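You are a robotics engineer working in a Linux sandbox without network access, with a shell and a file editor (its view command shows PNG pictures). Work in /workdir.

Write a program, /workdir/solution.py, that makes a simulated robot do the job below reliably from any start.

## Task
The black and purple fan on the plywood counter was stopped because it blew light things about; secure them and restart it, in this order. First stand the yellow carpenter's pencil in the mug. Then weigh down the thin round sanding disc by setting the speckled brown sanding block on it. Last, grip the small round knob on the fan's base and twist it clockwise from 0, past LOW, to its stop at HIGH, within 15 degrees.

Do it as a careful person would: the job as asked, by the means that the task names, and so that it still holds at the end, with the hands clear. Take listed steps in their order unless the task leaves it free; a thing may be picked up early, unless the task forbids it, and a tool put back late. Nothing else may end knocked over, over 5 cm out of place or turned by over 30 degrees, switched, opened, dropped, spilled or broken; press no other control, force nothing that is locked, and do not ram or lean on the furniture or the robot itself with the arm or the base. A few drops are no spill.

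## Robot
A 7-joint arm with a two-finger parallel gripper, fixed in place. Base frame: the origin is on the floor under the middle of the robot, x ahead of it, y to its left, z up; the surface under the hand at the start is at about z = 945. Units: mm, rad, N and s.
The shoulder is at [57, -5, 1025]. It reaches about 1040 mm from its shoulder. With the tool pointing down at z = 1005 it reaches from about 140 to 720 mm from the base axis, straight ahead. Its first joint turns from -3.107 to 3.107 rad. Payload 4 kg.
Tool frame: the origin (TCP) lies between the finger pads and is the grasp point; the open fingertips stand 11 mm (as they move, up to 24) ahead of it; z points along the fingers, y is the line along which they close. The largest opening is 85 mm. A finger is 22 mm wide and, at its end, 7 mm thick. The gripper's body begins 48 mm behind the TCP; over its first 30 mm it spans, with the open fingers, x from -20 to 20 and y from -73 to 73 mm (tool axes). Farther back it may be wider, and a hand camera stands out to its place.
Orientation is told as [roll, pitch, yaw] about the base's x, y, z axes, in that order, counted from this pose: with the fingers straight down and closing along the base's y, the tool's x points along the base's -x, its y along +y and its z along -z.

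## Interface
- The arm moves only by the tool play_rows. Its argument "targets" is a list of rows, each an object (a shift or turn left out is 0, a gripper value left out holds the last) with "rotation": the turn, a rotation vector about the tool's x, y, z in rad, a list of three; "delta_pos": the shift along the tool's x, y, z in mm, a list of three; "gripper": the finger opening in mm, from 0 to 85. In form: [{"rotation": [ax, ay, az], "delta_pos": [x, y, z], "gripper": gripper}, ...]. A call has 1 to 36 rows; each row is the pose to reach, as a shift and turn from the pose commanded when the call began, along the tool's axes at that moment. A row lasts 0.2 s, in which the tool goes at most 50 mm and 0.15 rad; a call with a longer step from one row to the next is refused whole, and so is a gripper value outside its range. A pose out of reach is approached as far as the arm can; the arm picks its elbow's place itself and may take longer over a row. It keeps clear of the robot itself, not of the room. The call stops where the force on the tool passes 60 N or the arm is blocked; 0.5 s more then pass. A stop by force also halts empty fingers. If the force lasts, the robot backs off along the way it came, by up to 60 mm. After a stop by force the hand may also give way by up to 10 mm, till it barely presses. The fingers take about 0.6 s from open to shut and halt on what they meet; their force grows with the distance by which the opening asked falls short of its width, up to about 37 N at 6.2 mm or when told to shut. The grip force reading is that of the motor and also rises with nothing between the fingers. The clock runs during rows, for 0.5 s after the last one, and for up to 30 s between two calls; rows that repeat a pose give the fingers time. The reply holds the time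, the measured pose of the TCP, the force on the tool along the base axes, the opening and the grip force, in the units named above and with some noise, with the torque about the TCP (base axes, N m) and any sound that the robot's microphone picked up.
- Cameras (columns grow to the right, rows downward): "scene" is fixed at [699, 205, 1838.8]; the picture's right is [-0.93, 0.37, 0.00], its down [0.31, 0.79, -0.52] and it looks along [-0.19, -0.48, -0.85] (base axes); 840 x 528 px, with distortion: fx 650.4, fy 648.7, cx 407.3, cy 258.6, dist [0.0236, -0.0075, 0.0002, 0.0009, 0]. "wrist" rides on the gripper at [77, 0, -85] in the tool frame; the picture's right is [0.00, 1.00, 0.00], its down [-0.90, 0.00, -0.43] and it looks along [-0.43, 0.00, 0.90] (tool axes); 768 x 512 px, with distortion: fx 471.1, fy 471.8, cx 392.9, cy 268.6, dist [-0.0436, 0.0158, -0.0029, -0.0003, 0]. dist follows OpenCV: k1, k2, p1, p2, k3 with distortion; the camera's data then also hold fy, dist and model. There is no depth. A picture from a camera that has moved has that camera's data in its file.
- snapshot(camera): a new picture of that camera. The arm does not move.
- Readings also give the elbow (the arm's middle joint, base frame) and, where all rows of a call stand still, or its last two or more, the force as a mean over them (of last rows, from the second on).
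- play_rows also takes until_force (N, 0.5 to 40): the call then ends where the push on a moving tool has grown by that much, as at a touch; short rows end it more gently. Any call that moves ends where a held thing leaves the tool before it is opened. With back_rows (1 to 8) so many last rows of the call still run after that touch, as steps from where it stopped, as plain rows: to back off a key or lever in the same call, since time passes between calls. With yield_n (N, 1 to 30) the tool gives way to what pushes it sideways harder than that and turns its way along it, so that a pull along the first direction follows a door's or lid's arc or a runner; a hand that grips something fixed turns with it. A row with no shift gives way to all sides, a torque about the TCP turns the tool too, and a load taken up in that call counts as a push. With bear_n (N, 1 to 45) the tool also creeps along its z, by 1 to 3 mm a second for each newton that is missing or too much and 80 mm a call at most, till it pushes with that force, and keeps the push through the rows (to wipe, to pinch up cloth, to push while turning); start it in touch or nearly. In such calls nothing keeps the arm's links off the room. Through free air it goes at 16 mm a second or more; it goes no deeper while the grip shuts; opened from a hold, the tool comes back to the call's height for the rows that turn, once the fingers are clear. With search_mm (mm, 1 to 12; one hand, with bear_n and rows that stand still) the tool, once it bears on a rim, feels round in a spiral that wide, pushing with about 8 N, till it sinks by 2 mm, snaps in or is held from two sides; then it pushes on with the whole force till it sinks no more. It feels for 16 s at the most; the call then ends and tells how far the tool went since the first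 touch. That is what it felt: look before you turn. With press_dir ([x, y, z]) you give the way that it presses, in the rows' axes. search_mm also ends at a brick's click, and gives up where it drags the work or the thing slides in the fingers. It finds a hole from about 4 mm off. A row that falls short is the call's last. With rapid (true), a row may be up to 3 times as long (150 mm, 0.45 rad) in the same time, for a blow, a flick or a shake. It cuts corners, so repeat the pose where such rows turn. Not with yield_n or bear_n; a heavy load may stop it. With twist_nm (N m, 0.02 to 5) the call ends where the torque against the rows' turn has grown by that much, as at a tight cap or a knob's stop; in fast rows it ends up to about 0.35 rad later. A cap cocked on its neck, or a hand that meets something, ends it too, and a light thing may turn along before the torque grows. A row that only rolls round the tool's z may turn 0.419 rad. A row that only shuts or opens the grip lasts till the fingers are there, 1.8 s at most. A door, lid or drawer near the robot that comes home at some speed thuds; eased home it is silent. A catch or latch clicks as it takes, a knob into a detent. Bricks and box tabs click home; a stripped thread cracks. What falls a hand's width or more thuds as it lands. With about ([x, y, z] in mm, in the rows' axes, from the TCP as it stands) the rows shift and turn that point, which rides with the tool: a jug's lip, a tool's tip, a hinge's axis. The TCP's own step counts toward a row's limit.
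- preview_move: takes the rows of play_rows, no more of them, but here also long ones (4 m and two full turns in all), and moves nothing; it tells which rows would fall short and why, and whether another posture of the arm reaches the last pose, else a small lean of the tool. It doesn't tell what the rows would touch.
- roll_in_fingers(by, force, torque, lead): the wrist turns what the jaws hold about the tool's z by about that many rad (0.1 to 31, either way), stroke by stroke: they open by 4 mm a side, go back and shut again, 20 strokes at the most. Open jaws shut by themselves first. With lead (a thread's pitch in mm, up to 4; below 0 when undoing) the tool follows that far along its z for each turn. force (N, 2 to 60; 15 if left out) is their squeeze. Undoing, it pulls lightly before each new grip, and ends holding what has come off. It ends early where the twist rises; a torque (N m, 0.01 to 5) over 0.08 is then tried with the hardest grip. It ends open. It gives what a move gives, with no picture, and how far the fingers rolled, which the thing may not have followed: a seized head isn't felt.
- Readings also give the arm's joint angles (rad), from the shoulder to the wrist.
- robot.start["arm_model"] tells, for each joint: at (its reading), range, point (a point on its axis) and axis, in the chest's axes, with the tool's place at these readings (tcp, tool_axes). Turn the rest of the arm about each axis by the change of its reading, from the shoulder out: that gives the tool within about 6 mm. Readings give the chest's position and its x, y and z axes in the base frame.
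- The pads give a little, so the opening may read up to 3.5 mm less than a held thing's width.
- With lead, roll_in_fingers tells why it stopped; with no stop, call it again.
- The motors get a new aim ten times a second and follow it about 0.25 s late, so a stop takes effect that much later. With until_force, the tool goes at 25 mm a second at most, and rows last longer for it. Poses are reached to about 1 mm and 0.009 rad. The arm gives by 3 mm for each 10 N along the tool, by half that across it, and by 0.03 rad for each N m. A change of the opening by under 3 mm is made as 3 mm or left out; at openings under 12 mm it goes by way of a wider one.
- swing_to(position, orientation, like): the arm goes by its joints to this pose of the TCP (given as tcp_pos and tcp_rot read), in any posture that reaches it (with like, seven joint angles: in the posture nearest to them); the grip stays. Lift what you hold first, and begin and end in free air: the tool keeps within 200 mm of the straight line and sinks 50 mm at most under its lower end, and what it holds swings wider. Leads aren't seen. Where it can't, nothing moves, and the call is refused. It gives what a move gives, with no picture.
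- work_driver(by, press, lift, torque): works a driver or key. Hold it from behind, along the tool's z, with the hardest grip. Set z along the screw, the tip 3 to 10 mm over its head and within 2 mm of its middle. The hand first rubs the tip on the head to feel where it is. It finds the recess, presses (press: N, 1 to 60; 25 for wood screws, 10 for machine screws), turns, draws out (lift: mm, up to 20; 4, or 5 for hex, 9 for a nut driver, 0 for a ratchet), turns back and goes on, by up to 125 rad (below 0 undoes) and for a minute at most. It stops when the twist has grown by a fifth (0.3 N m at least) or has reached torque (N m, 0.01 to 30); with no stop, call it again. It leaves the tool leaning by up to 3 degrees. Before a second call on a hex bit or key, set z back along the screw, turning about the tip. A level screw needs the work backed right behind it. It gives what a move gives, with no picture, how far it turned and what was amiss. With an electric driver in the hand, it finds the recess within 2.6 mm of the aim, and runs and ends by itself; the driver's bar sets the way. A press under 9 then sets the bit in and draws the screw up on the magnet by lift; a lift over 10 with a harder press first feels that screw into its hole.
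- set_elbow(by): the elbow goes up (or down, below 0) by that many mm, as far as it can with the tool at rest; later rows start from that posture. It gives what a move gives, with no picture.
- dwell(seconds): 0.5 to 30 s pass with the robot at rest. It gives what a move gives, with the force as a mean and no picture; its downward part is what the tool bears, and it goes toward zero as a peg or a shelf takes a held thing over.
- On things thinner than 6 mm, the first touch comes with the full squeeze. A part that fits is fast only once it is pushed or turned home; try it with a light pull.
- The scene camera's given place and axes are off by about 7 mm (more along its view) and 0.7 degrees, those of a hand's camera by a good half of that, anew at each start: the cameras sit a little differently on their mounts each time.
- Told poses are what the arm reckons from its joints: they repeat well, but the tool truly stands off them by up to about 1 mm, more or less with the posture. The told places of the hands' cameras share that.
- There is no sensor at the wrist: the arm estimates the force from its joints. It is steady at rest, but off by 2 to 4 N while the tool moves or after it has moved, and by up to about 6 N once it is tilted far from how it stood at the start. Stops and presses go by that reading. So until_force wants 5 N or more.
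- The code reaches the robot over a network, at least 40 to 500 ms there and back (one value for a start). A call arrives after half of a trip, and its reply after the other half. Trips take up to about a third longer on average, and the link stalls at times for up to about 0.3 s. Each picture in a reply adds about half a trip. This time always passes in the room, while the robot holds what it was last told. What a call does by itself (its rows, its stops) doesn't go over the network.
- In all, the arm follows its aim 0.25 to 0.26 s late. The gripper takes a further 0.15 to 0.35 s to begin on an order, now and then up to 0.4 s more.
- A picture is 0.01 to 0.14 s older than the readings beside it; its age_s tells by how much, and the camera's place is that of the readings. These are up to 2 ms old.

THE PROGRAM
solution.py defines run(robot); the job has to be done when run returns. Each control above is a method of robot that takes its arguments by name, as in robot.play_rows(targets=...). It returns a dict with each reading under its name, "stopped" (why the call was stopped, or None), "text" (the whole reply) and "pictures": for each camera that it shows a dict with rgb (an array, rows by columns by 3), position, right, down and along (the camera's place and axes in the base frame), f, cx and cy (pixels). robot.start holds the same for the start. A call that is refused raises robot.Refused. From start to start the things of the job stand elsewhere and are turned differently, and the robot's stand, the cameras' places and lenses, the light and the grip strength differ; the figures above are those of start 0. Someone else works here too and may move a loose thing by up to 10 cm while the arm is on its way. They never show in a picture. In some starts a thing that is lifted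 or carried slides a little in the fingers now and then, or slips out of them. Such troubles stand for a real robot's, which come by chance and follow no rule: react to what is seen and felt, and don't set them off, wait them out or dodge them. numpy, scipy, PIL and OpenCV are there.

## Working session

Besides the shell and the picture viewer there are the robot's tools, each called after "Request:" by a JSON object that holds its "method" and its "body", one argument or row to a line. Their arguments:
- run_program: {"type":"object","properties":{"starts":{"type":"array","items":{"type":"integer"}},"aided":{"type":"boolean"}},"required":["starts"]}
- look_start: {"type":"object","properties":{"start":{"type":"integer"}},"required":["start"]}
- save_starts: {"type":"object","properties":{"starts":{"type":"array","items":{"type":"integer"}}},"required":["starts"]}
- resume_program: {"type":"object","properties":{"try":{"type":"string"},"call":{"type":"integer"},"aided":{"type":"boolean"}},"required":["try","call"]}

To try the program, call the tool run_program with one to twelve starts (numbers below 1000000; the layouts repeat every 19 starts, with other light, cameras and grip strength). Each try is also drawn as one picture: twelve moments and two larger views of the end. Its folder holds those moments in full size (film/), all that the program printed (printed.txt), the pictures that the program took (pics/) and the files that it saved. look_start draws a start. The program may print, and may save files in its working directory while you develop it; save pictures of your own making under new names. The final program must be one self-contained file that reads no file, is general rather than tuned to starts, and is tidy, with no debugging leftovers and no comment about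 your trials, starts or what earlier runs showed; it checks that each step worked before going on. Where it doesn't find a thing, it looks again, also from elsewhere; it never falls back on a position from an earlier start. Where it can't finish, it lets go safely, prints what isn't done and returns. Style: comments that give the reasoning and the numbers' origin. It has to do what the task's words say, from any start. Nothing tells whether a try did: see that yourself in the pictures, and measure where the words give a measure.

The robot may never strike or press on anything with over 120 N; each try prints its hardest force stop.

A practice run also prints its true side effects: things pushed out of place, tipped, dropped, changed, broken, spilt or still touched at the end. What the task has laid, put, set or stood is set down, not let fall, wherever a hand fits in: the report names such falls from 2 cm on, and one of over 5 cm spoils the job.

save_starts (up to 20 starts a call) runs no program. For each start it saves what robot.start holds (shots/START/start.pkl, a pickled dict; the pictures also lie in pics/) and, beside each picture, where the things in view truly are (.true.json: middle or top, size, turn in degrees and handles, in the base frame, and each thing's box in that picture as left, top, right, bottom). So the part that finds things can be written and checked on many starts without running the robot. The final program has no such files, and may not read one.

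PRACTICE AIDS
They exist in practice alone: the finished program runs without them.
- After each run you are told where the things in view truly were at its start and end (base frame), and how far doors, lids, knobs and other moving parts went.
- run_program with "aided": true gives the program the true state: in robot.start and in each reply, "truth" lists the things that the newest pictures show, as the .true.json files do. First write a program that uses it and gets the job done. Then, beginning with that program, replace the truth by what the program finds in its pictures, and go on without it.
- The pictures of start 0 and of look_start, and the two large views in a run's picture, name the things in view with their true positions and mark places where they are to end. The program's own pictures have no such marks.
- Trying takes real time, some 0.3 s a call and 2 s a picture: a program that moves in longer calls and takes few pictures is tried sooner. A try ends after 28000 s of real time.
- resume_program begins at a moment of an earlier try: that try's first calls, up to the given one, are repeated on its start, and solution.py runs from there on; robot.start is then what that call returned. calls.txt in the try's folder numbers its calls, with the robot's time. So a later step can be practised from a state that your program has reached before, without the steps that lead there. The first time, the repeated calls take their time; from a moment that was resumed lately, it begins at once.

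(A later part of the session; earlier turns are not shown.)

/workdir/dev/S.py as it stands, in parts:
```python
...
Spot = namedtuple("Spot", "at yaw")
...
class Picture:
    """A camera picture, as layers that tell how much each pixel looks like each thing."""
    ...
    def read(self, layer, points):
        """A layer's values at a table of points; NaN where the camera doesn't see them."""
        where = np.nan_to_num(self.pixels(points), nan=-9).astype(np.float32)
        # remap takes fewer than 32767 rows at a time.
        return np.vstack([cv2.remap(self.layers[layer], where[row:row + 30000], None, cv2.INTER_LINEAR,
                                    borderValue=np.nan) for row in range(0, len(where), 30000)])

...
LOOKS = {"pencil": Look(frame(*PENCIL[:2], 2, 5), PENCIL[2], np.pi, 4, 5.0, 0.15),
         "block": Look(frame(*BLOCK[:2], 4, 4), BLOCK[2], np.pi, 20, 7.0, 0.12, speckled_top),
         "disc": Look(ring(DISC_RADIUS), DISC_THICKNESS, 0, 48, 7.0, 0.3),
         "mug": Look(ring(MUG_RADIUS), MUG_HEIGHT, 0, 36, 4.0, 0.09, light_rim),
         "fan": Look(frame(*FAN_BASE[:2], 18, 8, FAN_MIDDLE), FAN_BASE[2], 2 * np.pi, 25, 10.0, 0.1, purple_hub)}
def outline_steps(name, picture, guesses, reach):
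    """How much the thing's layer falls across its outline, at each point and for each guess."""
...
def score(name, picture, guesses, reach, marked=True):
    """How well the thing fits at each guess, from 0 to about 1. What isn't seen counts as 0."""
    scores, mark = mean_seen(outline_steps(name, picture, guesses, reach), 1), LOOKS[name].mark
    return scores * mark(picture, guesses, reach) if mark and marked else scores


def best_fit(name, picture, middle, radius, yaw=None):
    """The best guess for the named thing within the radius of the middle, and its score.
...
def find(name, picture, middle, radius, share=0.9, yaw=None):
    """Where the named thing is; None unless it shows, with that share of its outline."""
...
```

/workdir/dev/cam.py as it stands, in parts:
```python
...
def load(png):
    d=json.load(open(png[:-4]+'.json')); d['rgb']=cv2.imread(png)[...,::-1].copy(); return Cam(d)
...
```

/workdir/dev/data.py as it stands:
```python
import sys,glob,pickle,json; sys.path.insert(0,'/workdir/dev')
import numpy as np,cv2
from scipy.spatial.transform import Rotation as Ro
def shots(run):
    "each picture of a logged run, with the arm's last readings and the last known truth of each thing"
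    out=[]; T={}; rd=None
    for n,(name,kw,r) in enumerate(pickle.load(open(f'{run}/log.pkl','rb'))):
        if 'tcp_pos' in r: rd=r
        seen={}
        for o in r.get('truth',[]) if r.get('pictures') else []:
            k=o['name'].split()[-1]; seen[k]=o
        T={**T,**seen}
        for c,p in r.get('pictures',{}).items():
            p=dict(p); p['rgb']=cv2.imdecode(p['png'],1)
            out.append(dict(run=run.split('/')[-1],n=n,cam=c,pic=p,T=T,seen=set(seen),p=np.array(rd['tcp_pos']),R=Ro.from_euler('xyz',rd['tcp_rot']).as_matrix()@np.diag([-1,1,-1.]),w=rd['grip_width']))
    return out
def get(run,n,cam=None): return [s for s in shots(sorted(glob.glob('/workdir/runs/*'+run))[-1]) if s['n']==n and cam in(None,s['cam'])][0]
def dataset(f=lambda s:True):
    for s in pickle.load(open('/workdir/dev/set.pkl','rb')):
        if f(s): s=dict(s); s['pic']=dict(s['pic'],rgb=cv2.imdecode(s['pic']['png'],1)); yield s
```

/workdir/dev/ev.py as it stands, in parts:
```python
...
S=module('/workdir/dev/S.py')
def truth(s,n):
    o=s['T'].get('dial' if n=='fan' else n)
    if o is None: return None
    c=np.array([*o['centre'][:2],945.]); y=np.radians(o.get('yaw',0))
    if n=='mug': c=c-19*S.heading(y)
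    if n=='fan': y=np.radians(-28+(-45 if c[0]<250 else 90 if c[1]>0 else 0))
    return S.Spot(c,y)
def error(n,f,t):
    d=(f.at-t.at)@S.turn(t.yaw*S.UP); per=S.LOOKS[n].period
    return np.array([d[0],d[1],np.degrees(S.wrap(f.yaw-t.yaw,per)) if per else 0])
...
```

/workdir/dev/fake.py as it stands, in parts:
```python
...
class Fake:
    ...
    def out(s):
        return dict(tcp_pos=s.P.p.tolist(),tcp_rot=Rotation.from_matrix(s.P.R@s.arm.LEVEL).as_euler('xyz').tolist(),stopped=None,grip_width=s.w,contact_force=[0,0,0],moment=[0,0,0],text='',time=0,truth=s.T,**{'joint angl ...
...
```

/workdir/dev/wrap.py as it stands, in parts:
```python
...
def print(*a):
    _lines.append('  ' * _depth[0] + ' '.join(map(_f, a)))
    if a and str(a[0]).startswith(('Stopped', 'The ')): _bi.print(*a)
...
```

Request:
{"method": "run_program", "body": {
  "starts": [209,210,211,212,213,214,215,216,217,218],
  "aided": false
}}

```text
start 209: the program ran to its end; ended at 214 s after 91 calls; force stops 0; side effects: none; picture: runs/020_start209/film.png
truly, at the start (base frame, mm): carpenter pencil middle [614.0, -264.0, 948.0], turned -11.0 degrees; mug middle [628.0, -141.0, 992.0], turned -81.0 degrees; sanding block middle [472.0, -258.0, 960.0], turned 69.0 degrees; spare sanding disc middle [740.0, -127.0, 946.0], turned 180.0 degrees; jobsite fan speed dial middle [747.0, -539.0, 995.0], turned to 0.0 degrees (shut 0.0, open 120.0)
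truly, at the end (base frame, mm): carpenter pencil middle [636.0, -102.0, 1031.0], turned -118.0 degrees; mug middle [628.0, -141.0, 992.0], turned -81.0 degrees; sanding block middle [741.0, -127.0, 962.0], turned 124.0 degrees; spare sanding disc middle [740.0, -127.0, 946.0], turned 180.0 degrees; jobsite fan speed dial middle [747.0, -541.0, 995.0], turned to 120.0 degrees (shut 0.0, open 120.0)
truly, parts that move: jobsite fan speed dial turns from 0 (shut) to 120 (open) degrees: 0 at the start, 0 to 120 on the way, 120 at the end; jobsite fan rotor turns from 0 (shut) to 360 (open) degrees: 0 at the start, 0 to 192479 on the way, 192479 at the end; jobsite fan head turns from -20 (shut) to 60 (open) degrees: 27 at the start, 27 to 27.2 on the way, 27.2 at the end; jobsite fan battery release catch turns from 0 (shut) to 14 (open) degrees: -0 at the start, -0 to -0 on the way, -0 at the end

start 210: the program ran to its end; ended at 273 s after 116 calls; force stops 0; side effects: none; picture: runs/020_start210/film.png
truly, at the start (base frame, mm): carpenter pencil middle [441.0, -262.0, 948.0], turned -86.0 degrees; mug middle [520.0, 58.0, 992.0], turned -60.0 degrees; sanding block middle [515.0, -274.0, 960.0], turned -94.0 degrees; spare sanding disc middle [550.0, -139.0, 946.0], turned 177.0 degrees; jobsite fan speed dial middle [601.0, -512.0, 995.0], turned to 0.0 degrees (shut 0.0, open 120.0)
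truly, at the end (base frame, mm): carpenter pencil middle [515.0, 98.0, 1031.0], turned -92.0 degrees; mug middle [520.0, 58.0, 992.0], turned -60.0 degrees; sanding block middle [551.0, -140.0, 962.0], turned -31.0 degrees; spare sanding disc middle [550.0, -139.0, 946.0], turned 177.0 degrees; jobsite fan speed dial middle [601.0, -513.0, 995.0], turned to 120.0 degrees (shut 0.0, open 120.0); jobsite fan rotor middle [652.0, -540.0, 1201.0], turned to 265007.2 degrees (shut 0.0, open 360.0); jobsite fan head middle [658.0, -544.0, 1197.0], turned to 27.3 degrees (shut -20.0, open 60.0)
truly, parts that move: jobsite fan speed dial turns from 0 (shut) to 120 (open) degrees: 0 at the start, 0 to 120 on the way, 120 at the end; jobsite fan rotor turns from 0 (shut) to 360 (open) degrees: 0 at the start, 0 to 265007 on the way, 265007 at the end; jobsite fan head turns from -20 (shut) to 60 (open) degrees: 27 at the start, 27 to 27.3 on the way, 27.3 at the end; peninsula far cabinet top drawer slides from 0 (shut) to 410 (open) mm: 0 at the start, 0 to 0 on the way, 0 at the end; jobsite fan battery release catch turns from 0 (shut) to 14 (open) degrees: -0 at the start, -0 to -0 on the way, -0 at the end

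start 211: the program ran to its end; ended at 227 s after 85 calls; force stops 0; side effects: none; picture: runs/020_start211/film.png
truly, at the start (base frame, mm): carpenter pencil middle [387.0, -260.0, 948.0], turned 110.0 degrees; mug middle [396.0, 113.0, 992.0], turned -151.0 degrees; sanding block middle [640.0, -267.0, 960.0], turned 103.0 degrees; spare sanding disc middle [662.0, -33.0, 946.0], turned 98.0 degrees; jobsite fan speed dial middle [654.0, -512.0, 995.0], turned to 0.0 degrees (shut 0.0, open 120.0)
truly, at the end (base frame, mm): carpenter pencil middle [409.0, 135.0, 1016.0], turned 109.0 degrees; mug middle [396.0, 113.0, 992.0], turned -151.0 degrees; sanding block middle [662.0, -33.0, 962.0], turned 162.0 degrees; spare sanding disc middle [662.0, -33.0, 946.0], turned 98.0 degrees; jobsite fan speed dial middle [654.0, -513.0, 995.0], turned to 120.0 degrees (shut 0.0, open 120.0)
truly, parts that move: jobsite fan speed dial turns from 0 (shut) to 120 (open) degrees: 0 at the start, 0 to 120 on the way, 120 at the end; jobsite fan rotor turns from 0 (shut) to 360 (open) degrees: 0 at the start, 0 to 163245 on the way, 163245 at the end; jobsite fan head turns from -20 (shut) to 60 (open) degrees: 27 at the start, 27 to 27.2 on the way, 27.2 at the end; jobsite fan battery release catch turns from 0 (shut) to 14 (open) degrees: -0 at the start, -0 to -0 on the way, -0 at the end

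start 212: the program ran to its end; ended at 295 s after 116 calls; force stops 0; side effects: none; picture: runs/020_start212/film.png
truly, at the start (base frame, mm): carpenter pencil middle [409.0, -255.0, 948.0], turned -97.0 degrees; mug middle [442.0, 73.0, 992.0], turned -42.0 degrees; sanding block middle [481.0, -245.0, 960.0], turned -86.0 degrees; spare sanding disc middle [734.0, -210.0, 946.0], turned 120.0 degrees; jobsite fan speed dial middle [560.0, -512.0, 995.0], turned to 0.0 degrees (shut 0.0, open 120.0)
truly, at the end (base frame, mm): carpenter pencil middle [429.0, 98.0, 1016.0], turned 87.0 degrees; mug middle [442.0, 73.0, 992.0], turned -42.0 degrees; sanding block middle [737.0, -211.0, 962.0], turned -47.0 degrees; spare sanding disc middle [734.0, -210.0, 946.0], turned 120.0 degrees; jobsite fan speed dial middle [560.0, -513.0, 995.0], turned to 120.0 degrees (shut 0.0, open 120.0); jobsite fan rotor middle [611.0, -540.0, 1201.0], turned to 261810.5 degrees (shut 0.0, open 360.0); jobsite fan head middle [617.0, -544.0, 1197.0], turned to 27.3 degrees (shut -20.0, open 60.0)
truly, parts that move: jobsite fan speed dial turns from 0 (shut) to 120 (open) degrees: 0 at the start, 0 to 120 on the way, 120 at the end; jobsite fan rotor turns from 0 (shut) to 360 (open) degrees: 0 at the start, 0 to 261810 on the way, 261810 at the end; jobsite fan head turns from -20 (shut) to 60 (open) degrees: 27 at the start, 27 to 27.3 on the way, 27.3 at the end; peninsula far cabinet top drawer slides from 0 (shut) to 410 (open) mm: 0 at the start, 0 to 0 on the way, 0 at the end; jobsite fan battery release catch turns from 0 (shut) to 14 (open) degrees: -0 at the start, -0 to -0 on the way, -0 at the end

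start 213: the program ran to its end; ended at 248 s after 93 calls; force stops 0; side effects: none; picture: runs/020_start213/film.png
truly, at the start (base frame, mm): carpenter pencil middle [479.0, -356.0, 948.0], turned 66.0 degrees; mug middle [508.0, -142.0, 992.0], turned 1.0 degrees; sanding block middle [645.0, -170.0, 960.0], turned 172.0 degrees; spare sanding disc middle [861.0, -92.0, 946.0], turned 101.0 degrees; jobsite fan speed dial middle [699.0, -512.0, 995.0], turned to 0.0 degrees (shut 0.0, open 120.0)
truly, at the end (base frame, mm): carpenter pencil middle [495.0, -130.0, 1015.0], turned 66.0 degrees; mug middle [508.0, -142.0, 992.0], turned 1.0 degrees; sanding block middle [863.0, -92.0, 962.0], turned 171.0 degrees; spare sanding disc middle [861.0, -92.0, 946.0], turned 101.0 degrees; jobsite fan speed dial middle [699.0, -513.0, 995.0], turned to 120.0 degrees (shut 0.0, open 120.0)
truly, parts that move: jobsite fan speed dial turns from 0 (shut) to 120 (open) degrees: 0 at the start, 0 to 120 on the way, 120 at the end; jobsite fan rotor turns from 0 (shut) to 360 (open) degrees: 0 at the start, 0 to 173780 on the way, 173780 at the end; jobsite fan head turns from -20 (shut) to 60 (open) degrees: 27 at the start, 27 to 27.2 on the way, 27.2 at the end; jobsite fan battery release catch turns from 0 (shut) to 14 (open) degrees: -0 at the start, -0 to -0 on the way, -0 at the end

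start 214: the program ran to its end; ended at 246 s after 116 calls; force stops 0; side effects: none; picture: runs/020_start214/film.png
truly, at the start (base frame, mm): carpenter pencil middle [177.0, -393.0, 948.0], turned 54.0 degrees; mug middle [376.0, -374.0, 992.0], turned -67.0 degrees; sanding block middle [271.0, -572.0, 960.0], turned -63.0 degrees; spare sanding disc middle [472.0, -706.0, 946.0], turned 65.0 degrees; jobsite fan speed dial middle [143.0, -867.0, 995.0], turned to 0.0 degrees (shut 0.0, open 120.0)
truly, at the end (base frame, mm): carpenter pencil middle [381.0, -353.0, 1015.0], turned 23.0 degrees; mug middle [376.0, -374.0, 992.0], turned -67.0 degrees; sanding block middle [475.0, -708.0, 962.0], turned -59.0 degrees; spare sanding disc middle [472.0, -706.0, 946.0], turned 65.0 degrees; jobsite fan speed dial middle [142.0, -868.0, 995.0], turned to 120.0 degrees (shut 0.0, open 120.0)
truly, parts that move: jobsite fan speed dial turns from 0 (shut) to 120 (open) degrees: 0 at the start, 0 to 120 on the way, 120 at the end; jobsite fan rotor turns from 0 (shut) to 360 (open) degrees: 0 at the start, 0 to 190652 on the way, 190652 at the end; jobsite fan head turns from -20 (shut) to 60 (open) degrees: 27 at the start, 27 to 27.2 on the way, 27.2 at the end; jobsite fan battery release catch turns from 0 (shut) to 14 (open) degrees: -0 at the start, -0 to -0 on the way, -0 at the end

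start 215: the program ran to its end; ended at 256 s after 103 calls; force stops 0; side effects: none; picture: runs/020_start215/film.png
truly, at the start (base frame, mm): carpenter pencil middle [397.0, -191.0, 948.0], turned 19.0 degrees; mug middle [402.0, 63.0, 992.0], turned 101.0 degrees; sanding block middle [579.0, -270.0, 960.0], turned 79.0 degrees; spare sanding disc middle [706.0, -244.0, 946.0], turned 110.0 degrees; jobsite fan speed dial middle [600.0, -512.0, 995.0], turned to 0.0 degrees (shut 0.0, open 120.0)
truly, at the end (base frame, mm): carpenter pencil middle [406.0, 70.0, 1031.0], turned -95.0 degrees; mug middle [402.0, 63.0, 992.0], turned 101.0 degrees; sanding block middle [707.0, -243.0, 962.0], turned 145.0 degrees; spare sanding disc middle [706.0, -244.0, 946.0], turned 110.0 degrees; jobsite fan speed dial middle [600.0, -510.0, 995.0], turned to 120.0 degrees (shut 0.0, open 120.0); jobsite fan rotor middle [651.0, -538.0, 1201.0], turned to 254936.4 degrees (shut 0.0, open 360.0); jobsite fan head middle [658.0, -541.0, 1197.0], turned to 27.3 degrees (shut -20.0, open 60.0)
truly, parts that move: jobsite fan speed dial turns from 0 (shut) to 120 (open) degrees: 0 at the start, 0 to 120 on the way, 120 at the end; jobsite fan rotor turns from 0 (shut) to 360 (open) degrees: 0 at the start, 0 to 254936 on the way, 254936 at the end; jobsite fan head turns from -20 (shut) to 60 (open) degrees: 27 at the start, 27 to 27.3 on the way, 27.3 at the end; jobsite fan battery release catch turns from 0 (shut) to 14 (open) degrees: -0 at the start, -0 to -0 on the way, -0 at the end

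start 216: the program ran to its end; ended at 13 s after 2 calls; force stops 0; side effects: none; picture: runs/020_start216/film.png
truly, at the start (base frame, mm): carpenter pencil middle [370.0, 467.0, 948.0], turned -90.0 degrees; mug middle [303.0, 477.0, 992.0], turned -94.0 degrees; sanding block middle [171.0, 586.0, 960.0], turned 89.0 degrees; spare sanding disc middle [35.0, 781.0, 946.0], turned 42.0 degrees; jobsite fan speed dial middle [562.0, 714.0, 995.0], turned to 0.0 degrees (shut 0.0, open 120.0)
truly, at the end (base frame, mm): carpenter pencil middle [370.0, 467.0, 948.0], turned -90.0 degrees; mug middle [303.0, 477.0, 992.0], turned -94.0 degrees; sanding block middle [171.0, 586.0, 960.0], turned 89.0 degrees; spare sanding disc middle [35.0, 781.0, 946.0], turned 42.0 degrees; jobsite fan speed dial middle [562.0, 714.0, 995.0], turned to 0.0 degrees (shut 0.0, open 120.0)
truly, parts that move: jobsite fan speed dial turns from 0 (shut) to 120 (open) degrees: 0 at the start, 0 to 0 on the way, 0 at the end
Stopped: there is no good view of the fan. Not done: stand the pencil in the mug; set the block on the disc; turn the knob to HIGH.

start 217: the program ran to its end; ended at 235 s after 103 calls; force stops 0; side effects: none; picture: runs/020_start217/film.png
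truly, at the start (base frame, mm): carpenter pencil middle [326.0, -318.0, 948.0], turned -68.0 degrees; mug middle [392.0, -107.0, 992.0], turned -71.0 degrees; sanding block middle [456.0, -326.0, 960.0], turned 46.0 degrees; spare sanding disc middle [601.0, -208.0, 946.0], turned -175.0 degrees; jobsite fan speed dial middle [555.0, -562.0, 995.0], turned to 0.0 degrees (shut 0.0, open 120.0)
truly, at the end (base frame, mm): carpenter pencil middle [397.0, -69.0, 1031.0], turned -120.0 degrees; mug middle [392.0, -107.0, 992.0], turned -71.0 degrees; sanding block middle [602.0, -209.0, 962.0], turned -6.0 degrees; spare sanding disc middle [601.0, -208.0, 946.0], turned -175.0 degrees; jobsite fan speed dial middle [555.0, -563.0, 995.0], turned to 120.0 degrees (shut 0.0, open 120.0); jobsite fan rotor middle [606.0, -590.0, 1201.0], turned to 268344.7 degrees (shut 0.0, open 360.0); jobsite fan head middle [613.0, -593.0, 1197.0], turned to 27.3 degrees (shut -20.0, open 60.0)
truly, parts that move: jobsite fan speed dial turns from 0 (shut) to 120 (open) degrees: 0 at the start, 0 to 120 on the way, 120 at the end; jobsite fan rotor turns from 0 (shut) to 360 (open) degrees: 0 at the start, 0 to 268345 on the way, 268345 at the end; jobsite fan head turns from -20 (shut) to 60 (open) degrees: 27 at the start, 27 to 27.3 on the way, 27.3 at the end; jobsite fan battery release catch turns from 0 (shut) to 14 (open) degrees: -0 at the start, -0 to -0 on the way, -0 at the end

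start 218: the program ran to its end; ended at 238 s after 103 calls; force stops 0; side effects: none; picture: runs/020_start218/film.png
truly, at the start (base frame, mm): carpenter pencil middle [380.0, -184.0, 948.0], turned -85.0 degrees; mug middle [499.0, -253.0, 992.0], turned 98.0 degrees; sanding block middle [640.0, -307.0, 960.0], turned -153.0 degrees; spare sanding disc middle [719.0, -139.0, 946.0], turned 150.0 degrees; jobsite fan speed dial middle [694.0, -562.0, 995.0], turned to 0.0 degrees (shut 0.0, open 120.0)
truly, at the end (base frame, mm): carpenter pencil middle [500.0, -295.0, 1031.0], turned 79.0 degrees; mug middle [499.0, -253.0, 992.0], turned 98.0 degrees; sanding block middle [721.0, -140.0, 962.0], turned -161.0 degrees; spare sanding disc middle [719.0, -139.0, 946.0], turned 150.0 degrees; jobsite fan speed dial middle [694.0, -562.0, 995.0], turned to 120.0 degrees (shut 0.0, open 120.0)
truly, parts that move: jobsite fan speed dial turns from 0 (shut) to 120 (open) degrees: 0 at the start, 0 to 120 on the way, 120 at the end; jobsite fan rotor turns from 0 (shut) to 360 (open) degrees: 0 at the start, 0 to 219642 on the way, 219642 at the end; jobsite fan head turns from -20 (shut) to 60 (open) degrees: 27 at the start, 27 to 27.2 on the way, 27.2 at the end; jobsite fan battery release catch turns from 0 (shut) to 14 (open) degrees: -0 at the start, -0 to -0 on the way, -0 at the end
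```

```bash
cd /workdir && ls runs/020_start216 runs/020_start216/pics; cat runs/020_start216/calls.txt; cat runs/020_start216/printed.txt; ls dev; cat dev/e3.py
```

```text
runs/020_start216:
calls.txt
film
film.png
pics
printed.txt
solution.py

runs/020_start216/pics:
000_scene.json
000_scene.png
000_wrist.json
000_wrist.png
001_scene.json
001_scene.png
1 0.2 s snapshot
2 13.3 s swing_to
Stopped: there is no good view of the fan. Not done: stand the pencil in the mug; set the block on the disc; turn the knob to HIGH.
S.py
all19.py
build.sh
bundle.pkl
bundle.py
c1.py
c2.py
cal.pkl
cam.py
data.py
dbg1.py
dbg2.py
e1.py
e2.pkl
e2.py
e2b.py
e3.py
e4.py
ev.py
ex1.py
ex2.py
ex3.py
ex4.py
ex5.py
ex6.py
f1.py
f2.py
f3.py
f4.py
f5.py
fake.py
faults.py
feat0.py
inhand.py
ladder.py
lib0.py
logs.py
m1.png
m2.png
marg.py
mc.pkl
mc.py
mk.sh
mkset.py
mkset2.py
mont.py
o3.txt
ov1.py
ov2.py
plan_all.py
set.pkl
set2.pkl
src_before_tidy
sum.sh
t1.py
t2.py
t3.py
t4.py
t5.py
truth_eyes.py
v1.py
v2.py
wrap.py
from ev import *
from multiprocessing import Pool
cv2.setNumThreads(0)
cam=sys.argv[1]; names=sys.argv[2:]
def one(s):
    s['pic']['rgb']=cv2.imdecode(s['pic']['png'],1)
    P=S.Picture(s['pic'],0,balls(s['p'],s['R'],s['w']) if cam=='wrist' else ()); out={}
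    for n in names:
        g,sc=S.best_fit(n,P,np.array([57,0,0]),1050); t=truth(s,n)
        if t is None: continue
        e=error(n,S.Spot(np.array([*g[:2],945]),g[2]),t); ok=np.hypot(*e[:2])<45 and abs(e[2])<12
        shown=np.isfinite(S.outline_steps(n,P,g[None],1)).mean()
        out[n]=[np.hypot(*e[:2]),abs(e[2]),sc,ok,shown,s['run'][4:],s['n']]
    return out
R=Pool(2).map(one,[s for s in pickle.load(open('set2.pkl','rb')) if s['cam']==cam])
for n in names:
    r=[x[n] for x in R if n in x]; g=np.array([x[:5] for x in r if x[3]]); b=sorted([x for x in r if not x[3]],key=lambda x:-x[2]/max(x[4],.6))
    print(n,len(g),'/',len(r),'err',np.percentile(g[:,0],[50,100]).round(1),'yaw',np.percentile(g[:,1],[50,100]).round(1),'score/shown',np.percentile(g[:,2]/g[:,4],[0,5,10,25,50,100]).round(2),'shown',np.percentile(g[:,4],[0,10,25,50]).round(2))
    print('   false',[(x[5],x[6],round(x[2],2),round(x[4],2),round(x[0]),round(x[1])) for x in b[:6]].__repr__().replace('np.float64',''))
```

Request:
{"method": "save_starts", "body": {
  "starts": [216]
}}

```text
shots/216: start.pkl, pics/000_scene.true.json, pics/000_wrist.true.json
```

View /workdir/runs/020_start216/film.png

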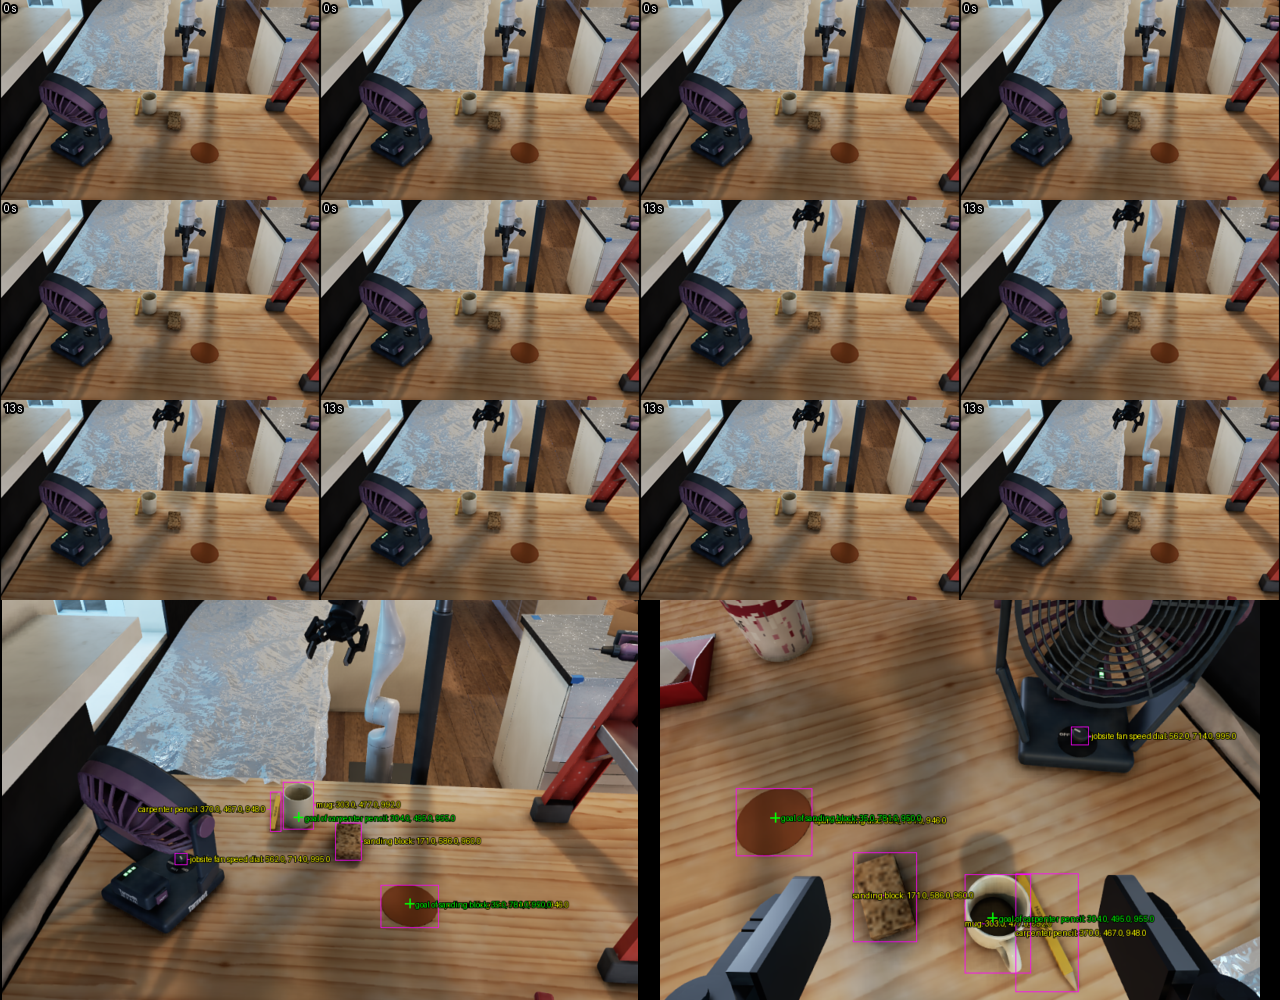

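```bash
cd /workdir && cat > dev/r216.py <<'E'
import sys,json,pickle,numpy as np,cv2
sys.path.insert(0,'dev'); import S
st=pickle.load(open('shots/216/start.pkl','rb'))
for k in ('000','001'):
    d=json.load(open(f'runs/020_start216/pics/{k}_scene.json')); d['rgb']=cv2.imread(f'runs/020_start216/pics/{k}_scene.png')[...,::-1].copy()
    P=S.Picture(d)
    for n in S.LOOKS:
        g,sc=S.best_fit(n,P,np.array([57,0,0]),1000)
        print(k,n,g[:2].round(),np.degrees(g[2]).round(),round(sc,3),S.find(n,P,np.array([57,0,0]),1000,share=.6))
    for yaw in range(0,360,90):
        g,sc=S.best_fit('fan',P,np.array([562,714,0]),200,np.radians(yaw+45)); print('  ',yaw+45,g[:2].round(),np.degrees(g[2]).round(),round(sc,3),S.score('fan',P,g[None],6).round(3))
print(open('shots/216/pics/000_scene.true.json').read()[:1500])
E
python dev/r216.py; cat dev/fake.py | head -60
```

```text
000 pencil [368. 468.] 90.0 0.534 Spot(at=array([367.5       , 467.62181451, 945.        ]), yaw=np.float64(1.5707963267948966))
000 block [173. 594.] 88.0 0.34 Spot(at=array([173.491791  , 594.13443664, 945.        ]), yaw=np.float64(1.5317591282210339))
000 disc [ 35. 778.] 0.0 0.733 Spot(at=array([ 35.36582412, 778.14698776, 945.        ]), yaw=np.float64(0.0))
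000 mug [304. 494.] 0.0 0.099 Spot(at=array([304.        , 494.31453925, 945.        ]), yaw=np.float64(1.2217304763960306))
000 fan [640. 733.] 150.0 0.111 Spot(at=array([640.03118991, 733.30869901, 945.        ]), yaw=np.float64(2.6150221182723254))
   45 [558. 710.] 62.0 0.544 [0.]
   135 [644. 737.] 152.0 0.607 [0.045]
   225 [617. 819.] 241.0 0.546 [0.011]
   315 [535. 796.] 331.0 0.601 [0.066]
001 pencil [368. 468.] 90.0 0.535 Spot(at=array([367.5       , 467.62181451, 945.        ]), yaw=np.float64(1.5707963267948966))
001 block [173. 593.] 88.0 0.314 Spot(at=array([173.15902808, 593.48804714, 945.        ]), yaw=np.float64(1.5295395137082892))
001 disc [ 35. 778.] 0.0 0.733 Spot(at=array([ 35.36582412, 778.14698776, 945.        ]), yaw=np.float64(0.0))
001 mug [304. 494.] 0.0 0.101 Spot(at=array([304.        , 494.31453925, 945.        ]), yaw=np.float64(1.2217304763960306))
001 fan [639. 733.] 148.0 0.111 Spot(at=array([638.6347932 , 732.61050065, 945.        ]), yaw=np.float64(2.5870941840919195))
   45 [558. 711.] 62.0 0.552 [0.]
   135 [644. 737.] 152.0 0.608 [0.043]
   225 [616. 820.] 242.0 0.547 [0.017]
   315 [534. 795.] 332.0 0.61 [0.055]
{"time_s": 0.0, "things": [{"name": "carpenter pencil", "centre": [370.0, 467.0, 948.0], "size": [150.0, 15.0, 7.0], "yaw": -90.0, "tilt": 0, "foot_top_z": [945.0, 952.0], "box": [354, 253, 368, 305]}, {"name": "mug", "centre": [303.0, 477.0, 992.0], "size": [116.0, 78.0, 95.0], "yaw": -94.0, "tilt": 0, "foot_top_z": [945.0, 1040.0], "handles": [[299.0, 424.0, 1000.0]], "box": [371, 240, 411, 302]}, {"name": "sanding block", "centre": [171.0, 586.0, 960.0], "size": [110.0, 62.0, 30.0], "yaw": 89.0, "tilt": 0, "foot_top_z": [945.0, 975.0], "box": [440, 294, 474, 343]}, {"name": "spare sanding disc", "centre": [35.0, 781.0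, 946.0], "size": [125.0, 125.0, 2.0], "yaw": 42.0, "tilt": 0, "foot_top_z": [945.0, 947.0], "box": [500, 376, 576, 432]}, {"name": "jobsite fan speed dial", "centre": [562.0, 714.0, 995.0], "handles": [[562.0, 714.0, 999.0]], "moves": "turns", "axis": [0.0, 0.0, -1.0], "pivot": [562.0, 714.0, 980.0], "now": 0.0, "shut_open": [0.0, 120.0], "box": [228, 334, 244, 349]}]}
import sys,pickle,json,time,importlib.util; import numpy as np
from scipy.spatial.transform import Rotation
def module(path):
    sp=importlib.util.spec_from_file_location('S',path); S=importlib.util.module_from_spec(sp); sp.loader.exec_module(S); return S
class Fake:
    class Refused(Exception): pass
    def __init__(s,S,i,shift=None):
        s.S=S; s.start=pickle.load(open(f'/workdir/shots/{i}/start.pkl','rb')); s.arm=S.Arm(s); s.q=s.arm.joints; s.P=s.arm.pose; s.w=85
        s.T=json.load(open(f'/workdir/shots/{i}/pics/000_scene.true.json'))['things']; s.path=[]; s.swings=0; s.rad=0
    def out(s):
        return dict(tcp_pos=s.P.p.tolist(),tcp_rot=Rotation.from_matrix(s.P.R@s.arm.LEVEL).as_euler('xyz').tolist(),stopped=None,grip_width=s.w,contact_force=[0,0,0],moment=[0,0,0],text='',time=0,truth=s.T,**{'joint angles':s.q.round(2).tolist()})
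    def snapshot(s,camera): return s.out()
    def swing_to(s,position,orientation,like):
        for q in np.linspace(s.q,like,20): s.path.append(q)
        s.swings+=1; s.rad+=np.abs(s.q-like).max()
        s.q=np.array(like); s.P=s.S.Pose(np.array(position),Rotation.from_euler('xyz',orientation).as_matrix()@s.arm.LEVEL); return s.out()
    def play_rows(s,targets,**kw):
        P0=s.P
        for r in targets:
            s.P=s.S.Pose(P0.p+P0.R@r['delta_pos'],P0.R@s.S.turn(r['rotation'])); s.w=r.get('gripper',s.w) or (15 if s.w<40 else 62)
            qq=s.arm.postures(s.P)
            if qq is not None: s.q=min(qq,key=lambda q:np.abs(q-s.q).sum()); s.path.append(s.q)
        return s.out()
    def ladder(s):
        "least gap of hand/arm to a rough model of the ladder"
        S=s.S; k=np.array([o for o in s.T if 'dial' in o['name']][0]['centre'],float); k[2]=945
        room={(143,-867):-45,(192,-916):-45,(156,-880):-45,(562,714):90}.get((k[0],k[1]),0)
        Rm=S.turn(np.radians(room)*S.UP); g=1e9; B=S.hand_balls(85); top=0
        for q in s.path:
            p,R,pts=(x[0] for x in s.arm.skeleton(q)); X=np.vstack([B[:,:3]@R.T+p,np.linspace(pts[3],pts[5],5)]); r=np.r_[B[:,3],[52]*5]
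            X=(X-k)@Rm; d=np.maximum(880+0.25*X[:,2]-X[:,1],0); d=np.hypot(d,np.maximum(-300-X[:,0],0)); g=min(g,(d-r).min())
            top=max(top,(X[:,2]+945+r)[X[:,1]-r<10].max(initial=0))
        return round(g),round(top)
```

View /workdir/runs/020_start216/pics/001_scene.png

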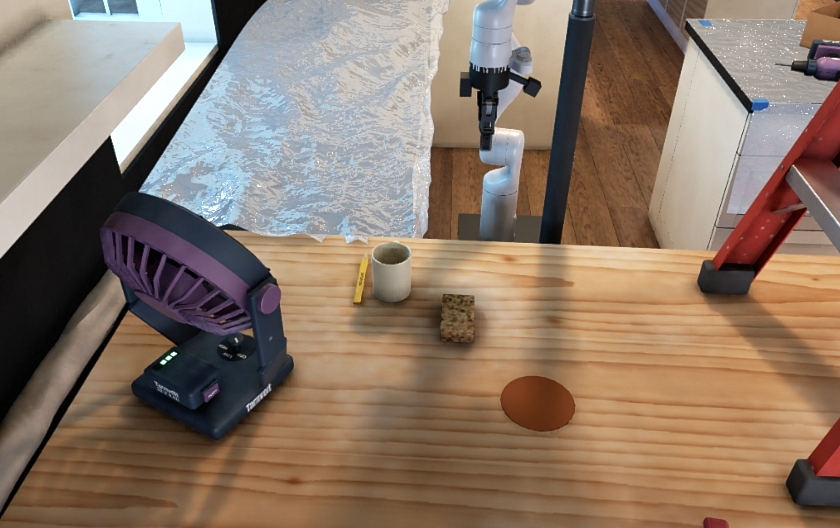

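```bash
cd /workdir/dev && cat ev.py | head -40; cat mkset2.py; time python e3.py scene fan
```

```text
from data import *
from fake import module
import time,warnings
S=module('/workdir/dev/S.py')
def truth(s,n):
    o=s['T'].get('dial' if n=='fan' else n)
    if o is None: return None
    c=np.array([*o['centre'][:2],945.]); y=np.radians(o.get('yaw',0))
    if n=='mug': c=c-19*S.heading(y)
    if n=='fan': y=np.radians(-28+(-45 if c[0]<250 else 90 if c[1]>0 else 0))
    return S.Spot(c,y)
def error(n,f,t):
    d=(f.at-t.at)@S.turn(t.yaw*S.UP); per=S.LOOKS[n].period
    return np.array([d[0],d[1],np.degrees(S.wrap(f.yaw-t.yaw,per)) if per else 0])
def balls(p,R,w):
    h=S.hand_balls(w); return np.c_[h[:,:3]@R.T+p,h[:,3]]
_m={}
def tool(s):
    "tool pose from the camera's data"
    d=s['pic']; A=np.array([d['right'],d['down'],d['along']]).T
    return S.Pose(s['p'],s['R'])
def calib():
    import os
    if os.path.exists('/workdir/dev/cal.pkl'): return pickle.load(open('/workdir/dev/cal.pkl','rb'))
    C={}
    for s in dataset(lambda s:s['cam']=='wrist' and s['w']>80 and s['run'][0]=='0'):
        L=C.setdefault(s['run'],[])
        if len(L)<5: L.append(S.camera_error(S.Picture(s['pic']),tool(s),s['w']))
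    pickle.dump(C,open('/workdir/dev/cal.pkl','wb')); return C
def wrist(s,hide=True):
    e=np.median(calib()[s['run']],0) if s['run'] in calib() else S.camera_error(S.Picture(s['pic']),tool(s),s['w'])
    return S.Picture(s['pic'],s['R']@e,balls(s['p'],s['R'],s['w']) if hide else ())
from data import *
out=[]
for run in sorted(glob.glob('/workdir/runs/0*_start*')):
    if not glob.glob(run+'/log.pkl') or int(run.split('/')[-1][:3])<9: continue
    try: Sx=shots(run)
    except Exception as e: print(run,e); continue
    T0={}
    for s in Sx[::-1]: T0.update(s['T'])
    sc=False
    for s in Sx:
        if (s['cam']=='scene' and not sc) or (s['cam']=='wrist' and s['p'][2]>1330 and s['n']<12):
            sc|=s['cam']=='scene'
            s['T']=T0; s['pic']['rgb']=None; out.append(s)
pickle.dump(out,open('/workdir/dev/set2.pkl','wb')); print(len(out),sum(s['cam']=='scene' for s in out))
fan 25 / 25 err [10.  36.4] yaw [0.5 2.8] score/shown [0.27 0.32 0.38 0.47 0.5  0.66] shown [0.73 1.   1.   1.  ]
   false []
real	0m22.589s
user	0m42.528s
sys	0m0.929s
```

Request:
{"method": "save_starts", "body": {
  "starts": [1014,1033,1052,1071,1090,1109,1128,1147,1166,1185,1204,1223,1242,1261,1280,1299,1318,1337,1356,1375]
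}}

```text
shots/1014: start.pkl, pics/000_scene.true.json, pics/000_wrist.true.json
shots/1033: start.pkl, pics/000_scene.true.json, pics/000_wrist.true.json
shots/1052: start.pkl, pics/000_scene.true.json, pics/000_wrist.true.json
shots/1071: start.pkl, pics/000_scene.true.json, pics/000_wrist.true.json
shots/1090: start.pkl, pics/000_scene.true.json, pics/000_wrist.true.json
shots/1109: start.pkl, pics/000_scene.true.json, pics/000_wrist.true.json
shots/1128: start.pkl, pics/000_scene.true.json, pics/000_wrist.true.json
shots/1147: start.pkl, pics/000_scene.true.json, pics/000_wrist.true.json
shots/1166: start.pkl, pics/000_scene.true.json, pics/000_wrist.true.json
shots/1185: start.pkl, pics/000_scene.true.json, pics/000_wrist.true.json
shots/1204: start.pkl, pics/000_scene.true.json, pics/000_wrist.true.json
shots/1223: start.pkl, pics/000_scene.true.json, pics/000_wrist.true.json
shots/1242: start.pkl, pics/000_scene.true.json, pics/000_wrist.true.json
shots/1261: start.pkl, pics/000_scene.true.json, pics/000_wrist.true.json
shots/1280: start.pkl, pics/000_scene.true.json, pics/000_wrist.true.json
shots/1299: start.pkl, pics/000_scene.true.json, pics/000_wrist.true.json
shots/1318: start.pkl, pics/000_scene.true.json, pics/000_wrist.true.json
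shots/1337: start.pkl, pics/000_scene.true.json, pics/000_wrist.true.json
shots/1356: start.pkl, pics/000_scene.true.json, pics/000_wrist.true.json
shots/1375: start.pkl, pics/000_scene.true.json, pics/000_wrist.true.json
```

Request:
{"method": "save_starts", "body": {
  "starts": [2000,2001,2002,2003,2004,2005,2006,2007,2008,2009,2010,2011,2012,2013,2014,2015,2016,2017,2018,2019]
}}

```text
shots/2000: start.pkl, pics/000_scene.true.json, pics/000_wrist.true.json
shots/2001: start.pkl, pics/000_scene.true.json, pics/000_wrist.true.json
shots/2002: start.pkl, pics/000_scene.true.json, pics/000_wrist.true.json
shots/2003: start.pkl, pics/000_scene.true.json, pics/000_wrist.true.json
shots/2004: start.pkl, pics/000_scene.true.json, pics/000_wrist.true.json
shots/2005: start.pkl, pics/000_scene.true.json, pics/000_wrist.true.json
shots/2006: start.pkl, pics/000_scene.true.json, pics/000_wrist.true.json
shots/2007: start.pkl, pics/000_scene.true.json, pics/000_wrist.true.json
shots/2008: start.pkl, pics/000_scene.true.json, pics/000_wrist.true.json
shots/2009: start.pkl, pics/000_scene.true.json, pics/000_wrist.true.json
shots/2010: start.pkl, pics/000_scene.true.json, pics/000_wrist.true.json
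shots/2011: start.pkl, pics/000_scene.true.json, pics/000_wrist.true.json
shots/2012: start.pkl, pics/000_scene.true.json, pics/000_wrist.true.json
shots/2013: start.pkl, pics/000_scene.true.json, pics/000_wrist.true.json
shots/2014: start.pkl, pics/000_scene.true.json, pics/000_wrist.true.json
shots/2015: start.pkl, pics/000_scene.true.json, pics/000_wrist.true.json
shots/2016: start.pkl, pics/000_scene.true.json, pics/000_wrist.true.json
shots/2017: start.pkl, pics/000_scene.true.json, pics/000_wrist.true.json
shots/2018: start.pkl, pics/000_scene.true.json, pics/000_wrist.true.json
shots/2019: start.pkl, pics/000_scene.true.json, pics/000_wrist.true.json
```

```bash
cd /workdir/dev && ls ../shots | wc -l; cat data.py
```

```text
98
import sys,glob,pickle,json; sys.path.insert(0,'/workdir/dev')
import numpy as np,cv2
from scipy.spatial.transform import Rotation as Ro
def shots(run):
    "each picture of a logged run, with the arm's last readings and the last known truth of each thing"
    out=[]; T={}; rd=None
    for n,(name,kw,r) in enumerate(pickle.load(open(f'{run}/log.pkl','rb'))):
        if 'tcp_pos' in r: rd=r
        seen={}
        for o in r.get('truth',[]) if r.get('pictures') else []:
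            k=o['name'].split()[-1]; seen[k]=o
        T={**T,**seen}
        for c,p in r.get('pictures',{}).items():
            p=dict(p); p['rgb']=cv2.imdecode(p['png'],1)
            out.append(dict(run=run.split('/')[-1],n=n,cam=c,pic=p,T=T,seen=set(seen),p=np.array(rd['tcp_pos']),R=Ro.from_euler('xyz',rd['tcp_rot']).as_matrix()@np.diag([-1,1,-1.]),w=rd['grip_width']))
    return out
def get(run,n,cam=None): return [s for s in shots(sorted(glob.glob('/workdir/runs/*'+run))[-1]) if s['n']==n and cam in(None,s['cam'])][0]
def dataset(f=lambda s:True):
    for s in pickle.load(open('/workdir/dev/set.pkl','rb')):
        if f(s): s=dict(s); s['pic']=dict(s['pic'],rgb=cv2.imdecode(s['pic']['png'],1)); yield s
```

```bash
cd /workdir/dev && cat > e5.py <<'E'
from ev import *
import os
from multiprocessing import Pool
cv2.setNumThreads(0)
def one(i):
    st=pickle.load(open(f'/workdir/shots/{i}/start.pkl','rb'))
    T={o['name'].split()[-1]:o for o in json.load(open(f'/workdir/shots/{i}/pics/000_scene.true.json'))['things']}
    P=S.Picture(st['pictures']['scene']); out={}
    for n in S.LOOKS:
        g,sc=S.best_fit(n,P,np.array([57,0,0]),1000); t=truth({'T':T},n)
        shown=np.isfinite(S.outline_steps(n,P,g[None],1)).mean()
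        e=error(n,S.Spot(np.array([*g[:2],945]),g[2]),t) if t is not None else np.array([999,999,999])
        out[n]=(i,i%19,round(float(np.hypot(*e[:2]))),round(float(abs(e[2]))),round(float(sc/max(shown,.01)),3),round(float(shown),2),g)
    return out
R=Pool(2).map(one,sorted(map(int,os.listdir('/workdir/shots'))))
pickle.dump(R,open('e5.pkl','wb'))
for n in S.LOOKS:
    r=[x[n][:6] for x in R]; good=[x for x in r if x[2]<45 and x[3]<12]; bad=sorted([x for x in r if x not in good],key=lambda x:-x[4])
    print(n,len(good),'/',len(r),'least',S.LOOKS[n].least,'true scores',np.percentile([x[4] for x in good],[0,2,5,10,25,50,100]).round(2),'maxerr',max(x[2] for x in good))
    print('   false',bad[:14])
E
time python e5.py
```

```text
pencil 93 / 98 least 0.15 true scores [0.08 0.1  0.13 0.28 0.42 0.58 0.95] maxerr 42
   false [(14, 14, 47, 1, 0.43, 1.0), (50, 12, 49, 1, 0.339, 1.0), (1223, 7, 71, 0, 0.271, 1.0), (1261, 7, 82, 2, 0.21, 1.0), (1356, 7, 42, 20, 0.136, 1.0)]
block 95 / 98 least 0.12 true scores [0.15 0.17 0.19 0.21 0.25 0.28 0.49] maxerr 43
   false [(1299, 7, 13, 12, 0.31, 1.0), (3, 3, 1217, 3, 0.214, 1.0), (1033, 7, 37, 41, 0.191, 1.0)]
disc 98 / 98 least 0.3 true scores [0.33 0.36 0.48 0.54 0.72 0.93 1.  ] maxerr 40
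   false []
mug 98 / 98 least 0.09 true scores [0.07 0.07 0.09 0.1  0.13 0.17 0.32] maxerr 38
   false []
fan 90 / 98 least 0.1 true scores [0.17 0.23 0.28 0.34 0.39 0.48 0.72] maxerr 40
   false [(14, 14, 51, 1, 0.615, 1.0), (50, 12, 62, 0, 0.564, 1.0), (2012, 17, 47, 0, 0.528, 1.0), (15, 15, 49, 4, 0.331, 1.0), (216, 7, 80, 88, 0.111, 1.0), (1090, 7, 12, 119, 0.052, 1.0), (1166, 7, 1178, 170, 0.007, 1.0), (20, 1, 808, 7, 0.002, 1.0)]
real	5m9.155s
user	8m33.009s
sys	0m38.499s
```

```bash
cd /workdir/dev && python mkset2.py && time python e3.py wrist fan; python - <<'E'
import pickle
R=pickle.load(open('/workdir/dev/e5.pkl','rb'))
print(sorted([x['fan'][:6] for x in R],key=lambda x:x[4])[:14])
print([x['fan'][:6] for x in R if x['fan'][1]==7])
E
```

```text
91 55
fan 16 / 36 err [ 4.4 12.2] yaw [1.  8.8] score/shown [0.04 0.09 0.12 0.25 0.33 0.48] shown [0.81 0.85 0.96 1.  ]
   false [('start98', 3, (0.23), (0.84), 5, 12), ('start103', 10, (0.02), (0.75), 4, 16), ('start99', 3, (0.02), (1.0), 211, 124), ('start98', 10, (0.01), (0.92), 166, 99), ('start96', 10, (0.01), (0.89), 166, 95), ('start101', 10, (0.01), (0.92), 162, 100)]
[(20, 1, 808, 7, 0.002, 1.0), (1166, 7, 1178, 170, 0.007, 1.0), (1090, 7, 12, 119, 0.052, 1.0), (216, 7, 80, 88, 0.111, 1.0), (37, 18, 11, 0, 0.17, 1.0), (17, 17, 16, 1, 0.212, 1.0), (1071, 7, 10, 0, 0.231, 1.0), (35, 16, 18, 2, 0.273, 1.0), (13, 13, 6, 0, 0.276, 1.0), (4, 4, 10, 0, 0.288, 1.0), (2005, 10, 12, 0, 0.315, 1.0), (47, 9, 19, 0, 0.322, 1.0), (2004, 9, 20, 0, 0.324, 1.0), (15, 15, 49, 4, 0.331, 1.0)]
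[(7, 7, 4, 0, 0.4, 1.0), (26, 7, 9, 0, 0.344, 1.0), (45, 7, 4, 0, 0.393, 1.0), (216, 7, 80, 88, 0.111, 1.0), (1014, 7, 6, 3, 0.485, 1.0), (1033, 7, 15, 1, 0.345, 1.0), (1052, 7, 13, 1, 0.556, 1.0), (1071, 7, 10, 0, 0.231, 1.0), (1090, 7, 12, 119, 0.052, 1.0), (1109, 7, 24, 1, 0.423, 1.0), (1128, 7, 14, 1, 0.422, 1.0), (1147, 7, 3, 1, 0.479, 1.0), (1166, 7, 1178, 170, 0.007, 1.0), (1185, 7, 22, 1, 0.365, 1.0), (1204, 7, 18, 1, 0.438, 1.0), (1223, 7, 23, 0, 0.521, 1.0), (1242, 7, 29, 1, 0.392, 1.0), (1261, 7, 16, 1, 0.359, 1.0), (1280, 7, 16, 1, 0.465, 1.0), (1299, 7, 10, 0, 0.351, 1.0), (1318, 7, 21, 0, 0.533, 1.0), (1337, 7, 10, 1, 0.383, 1.0), (1356, 7, 17, 0, 0.513, 1.0), (1375, 7, 17, 1, 0.451, 1.0), (2002, 7, 12, 3, 0.442, 1.0)]
real	0m28.905s
user	0m49.740s
sys	0m1.279s
```

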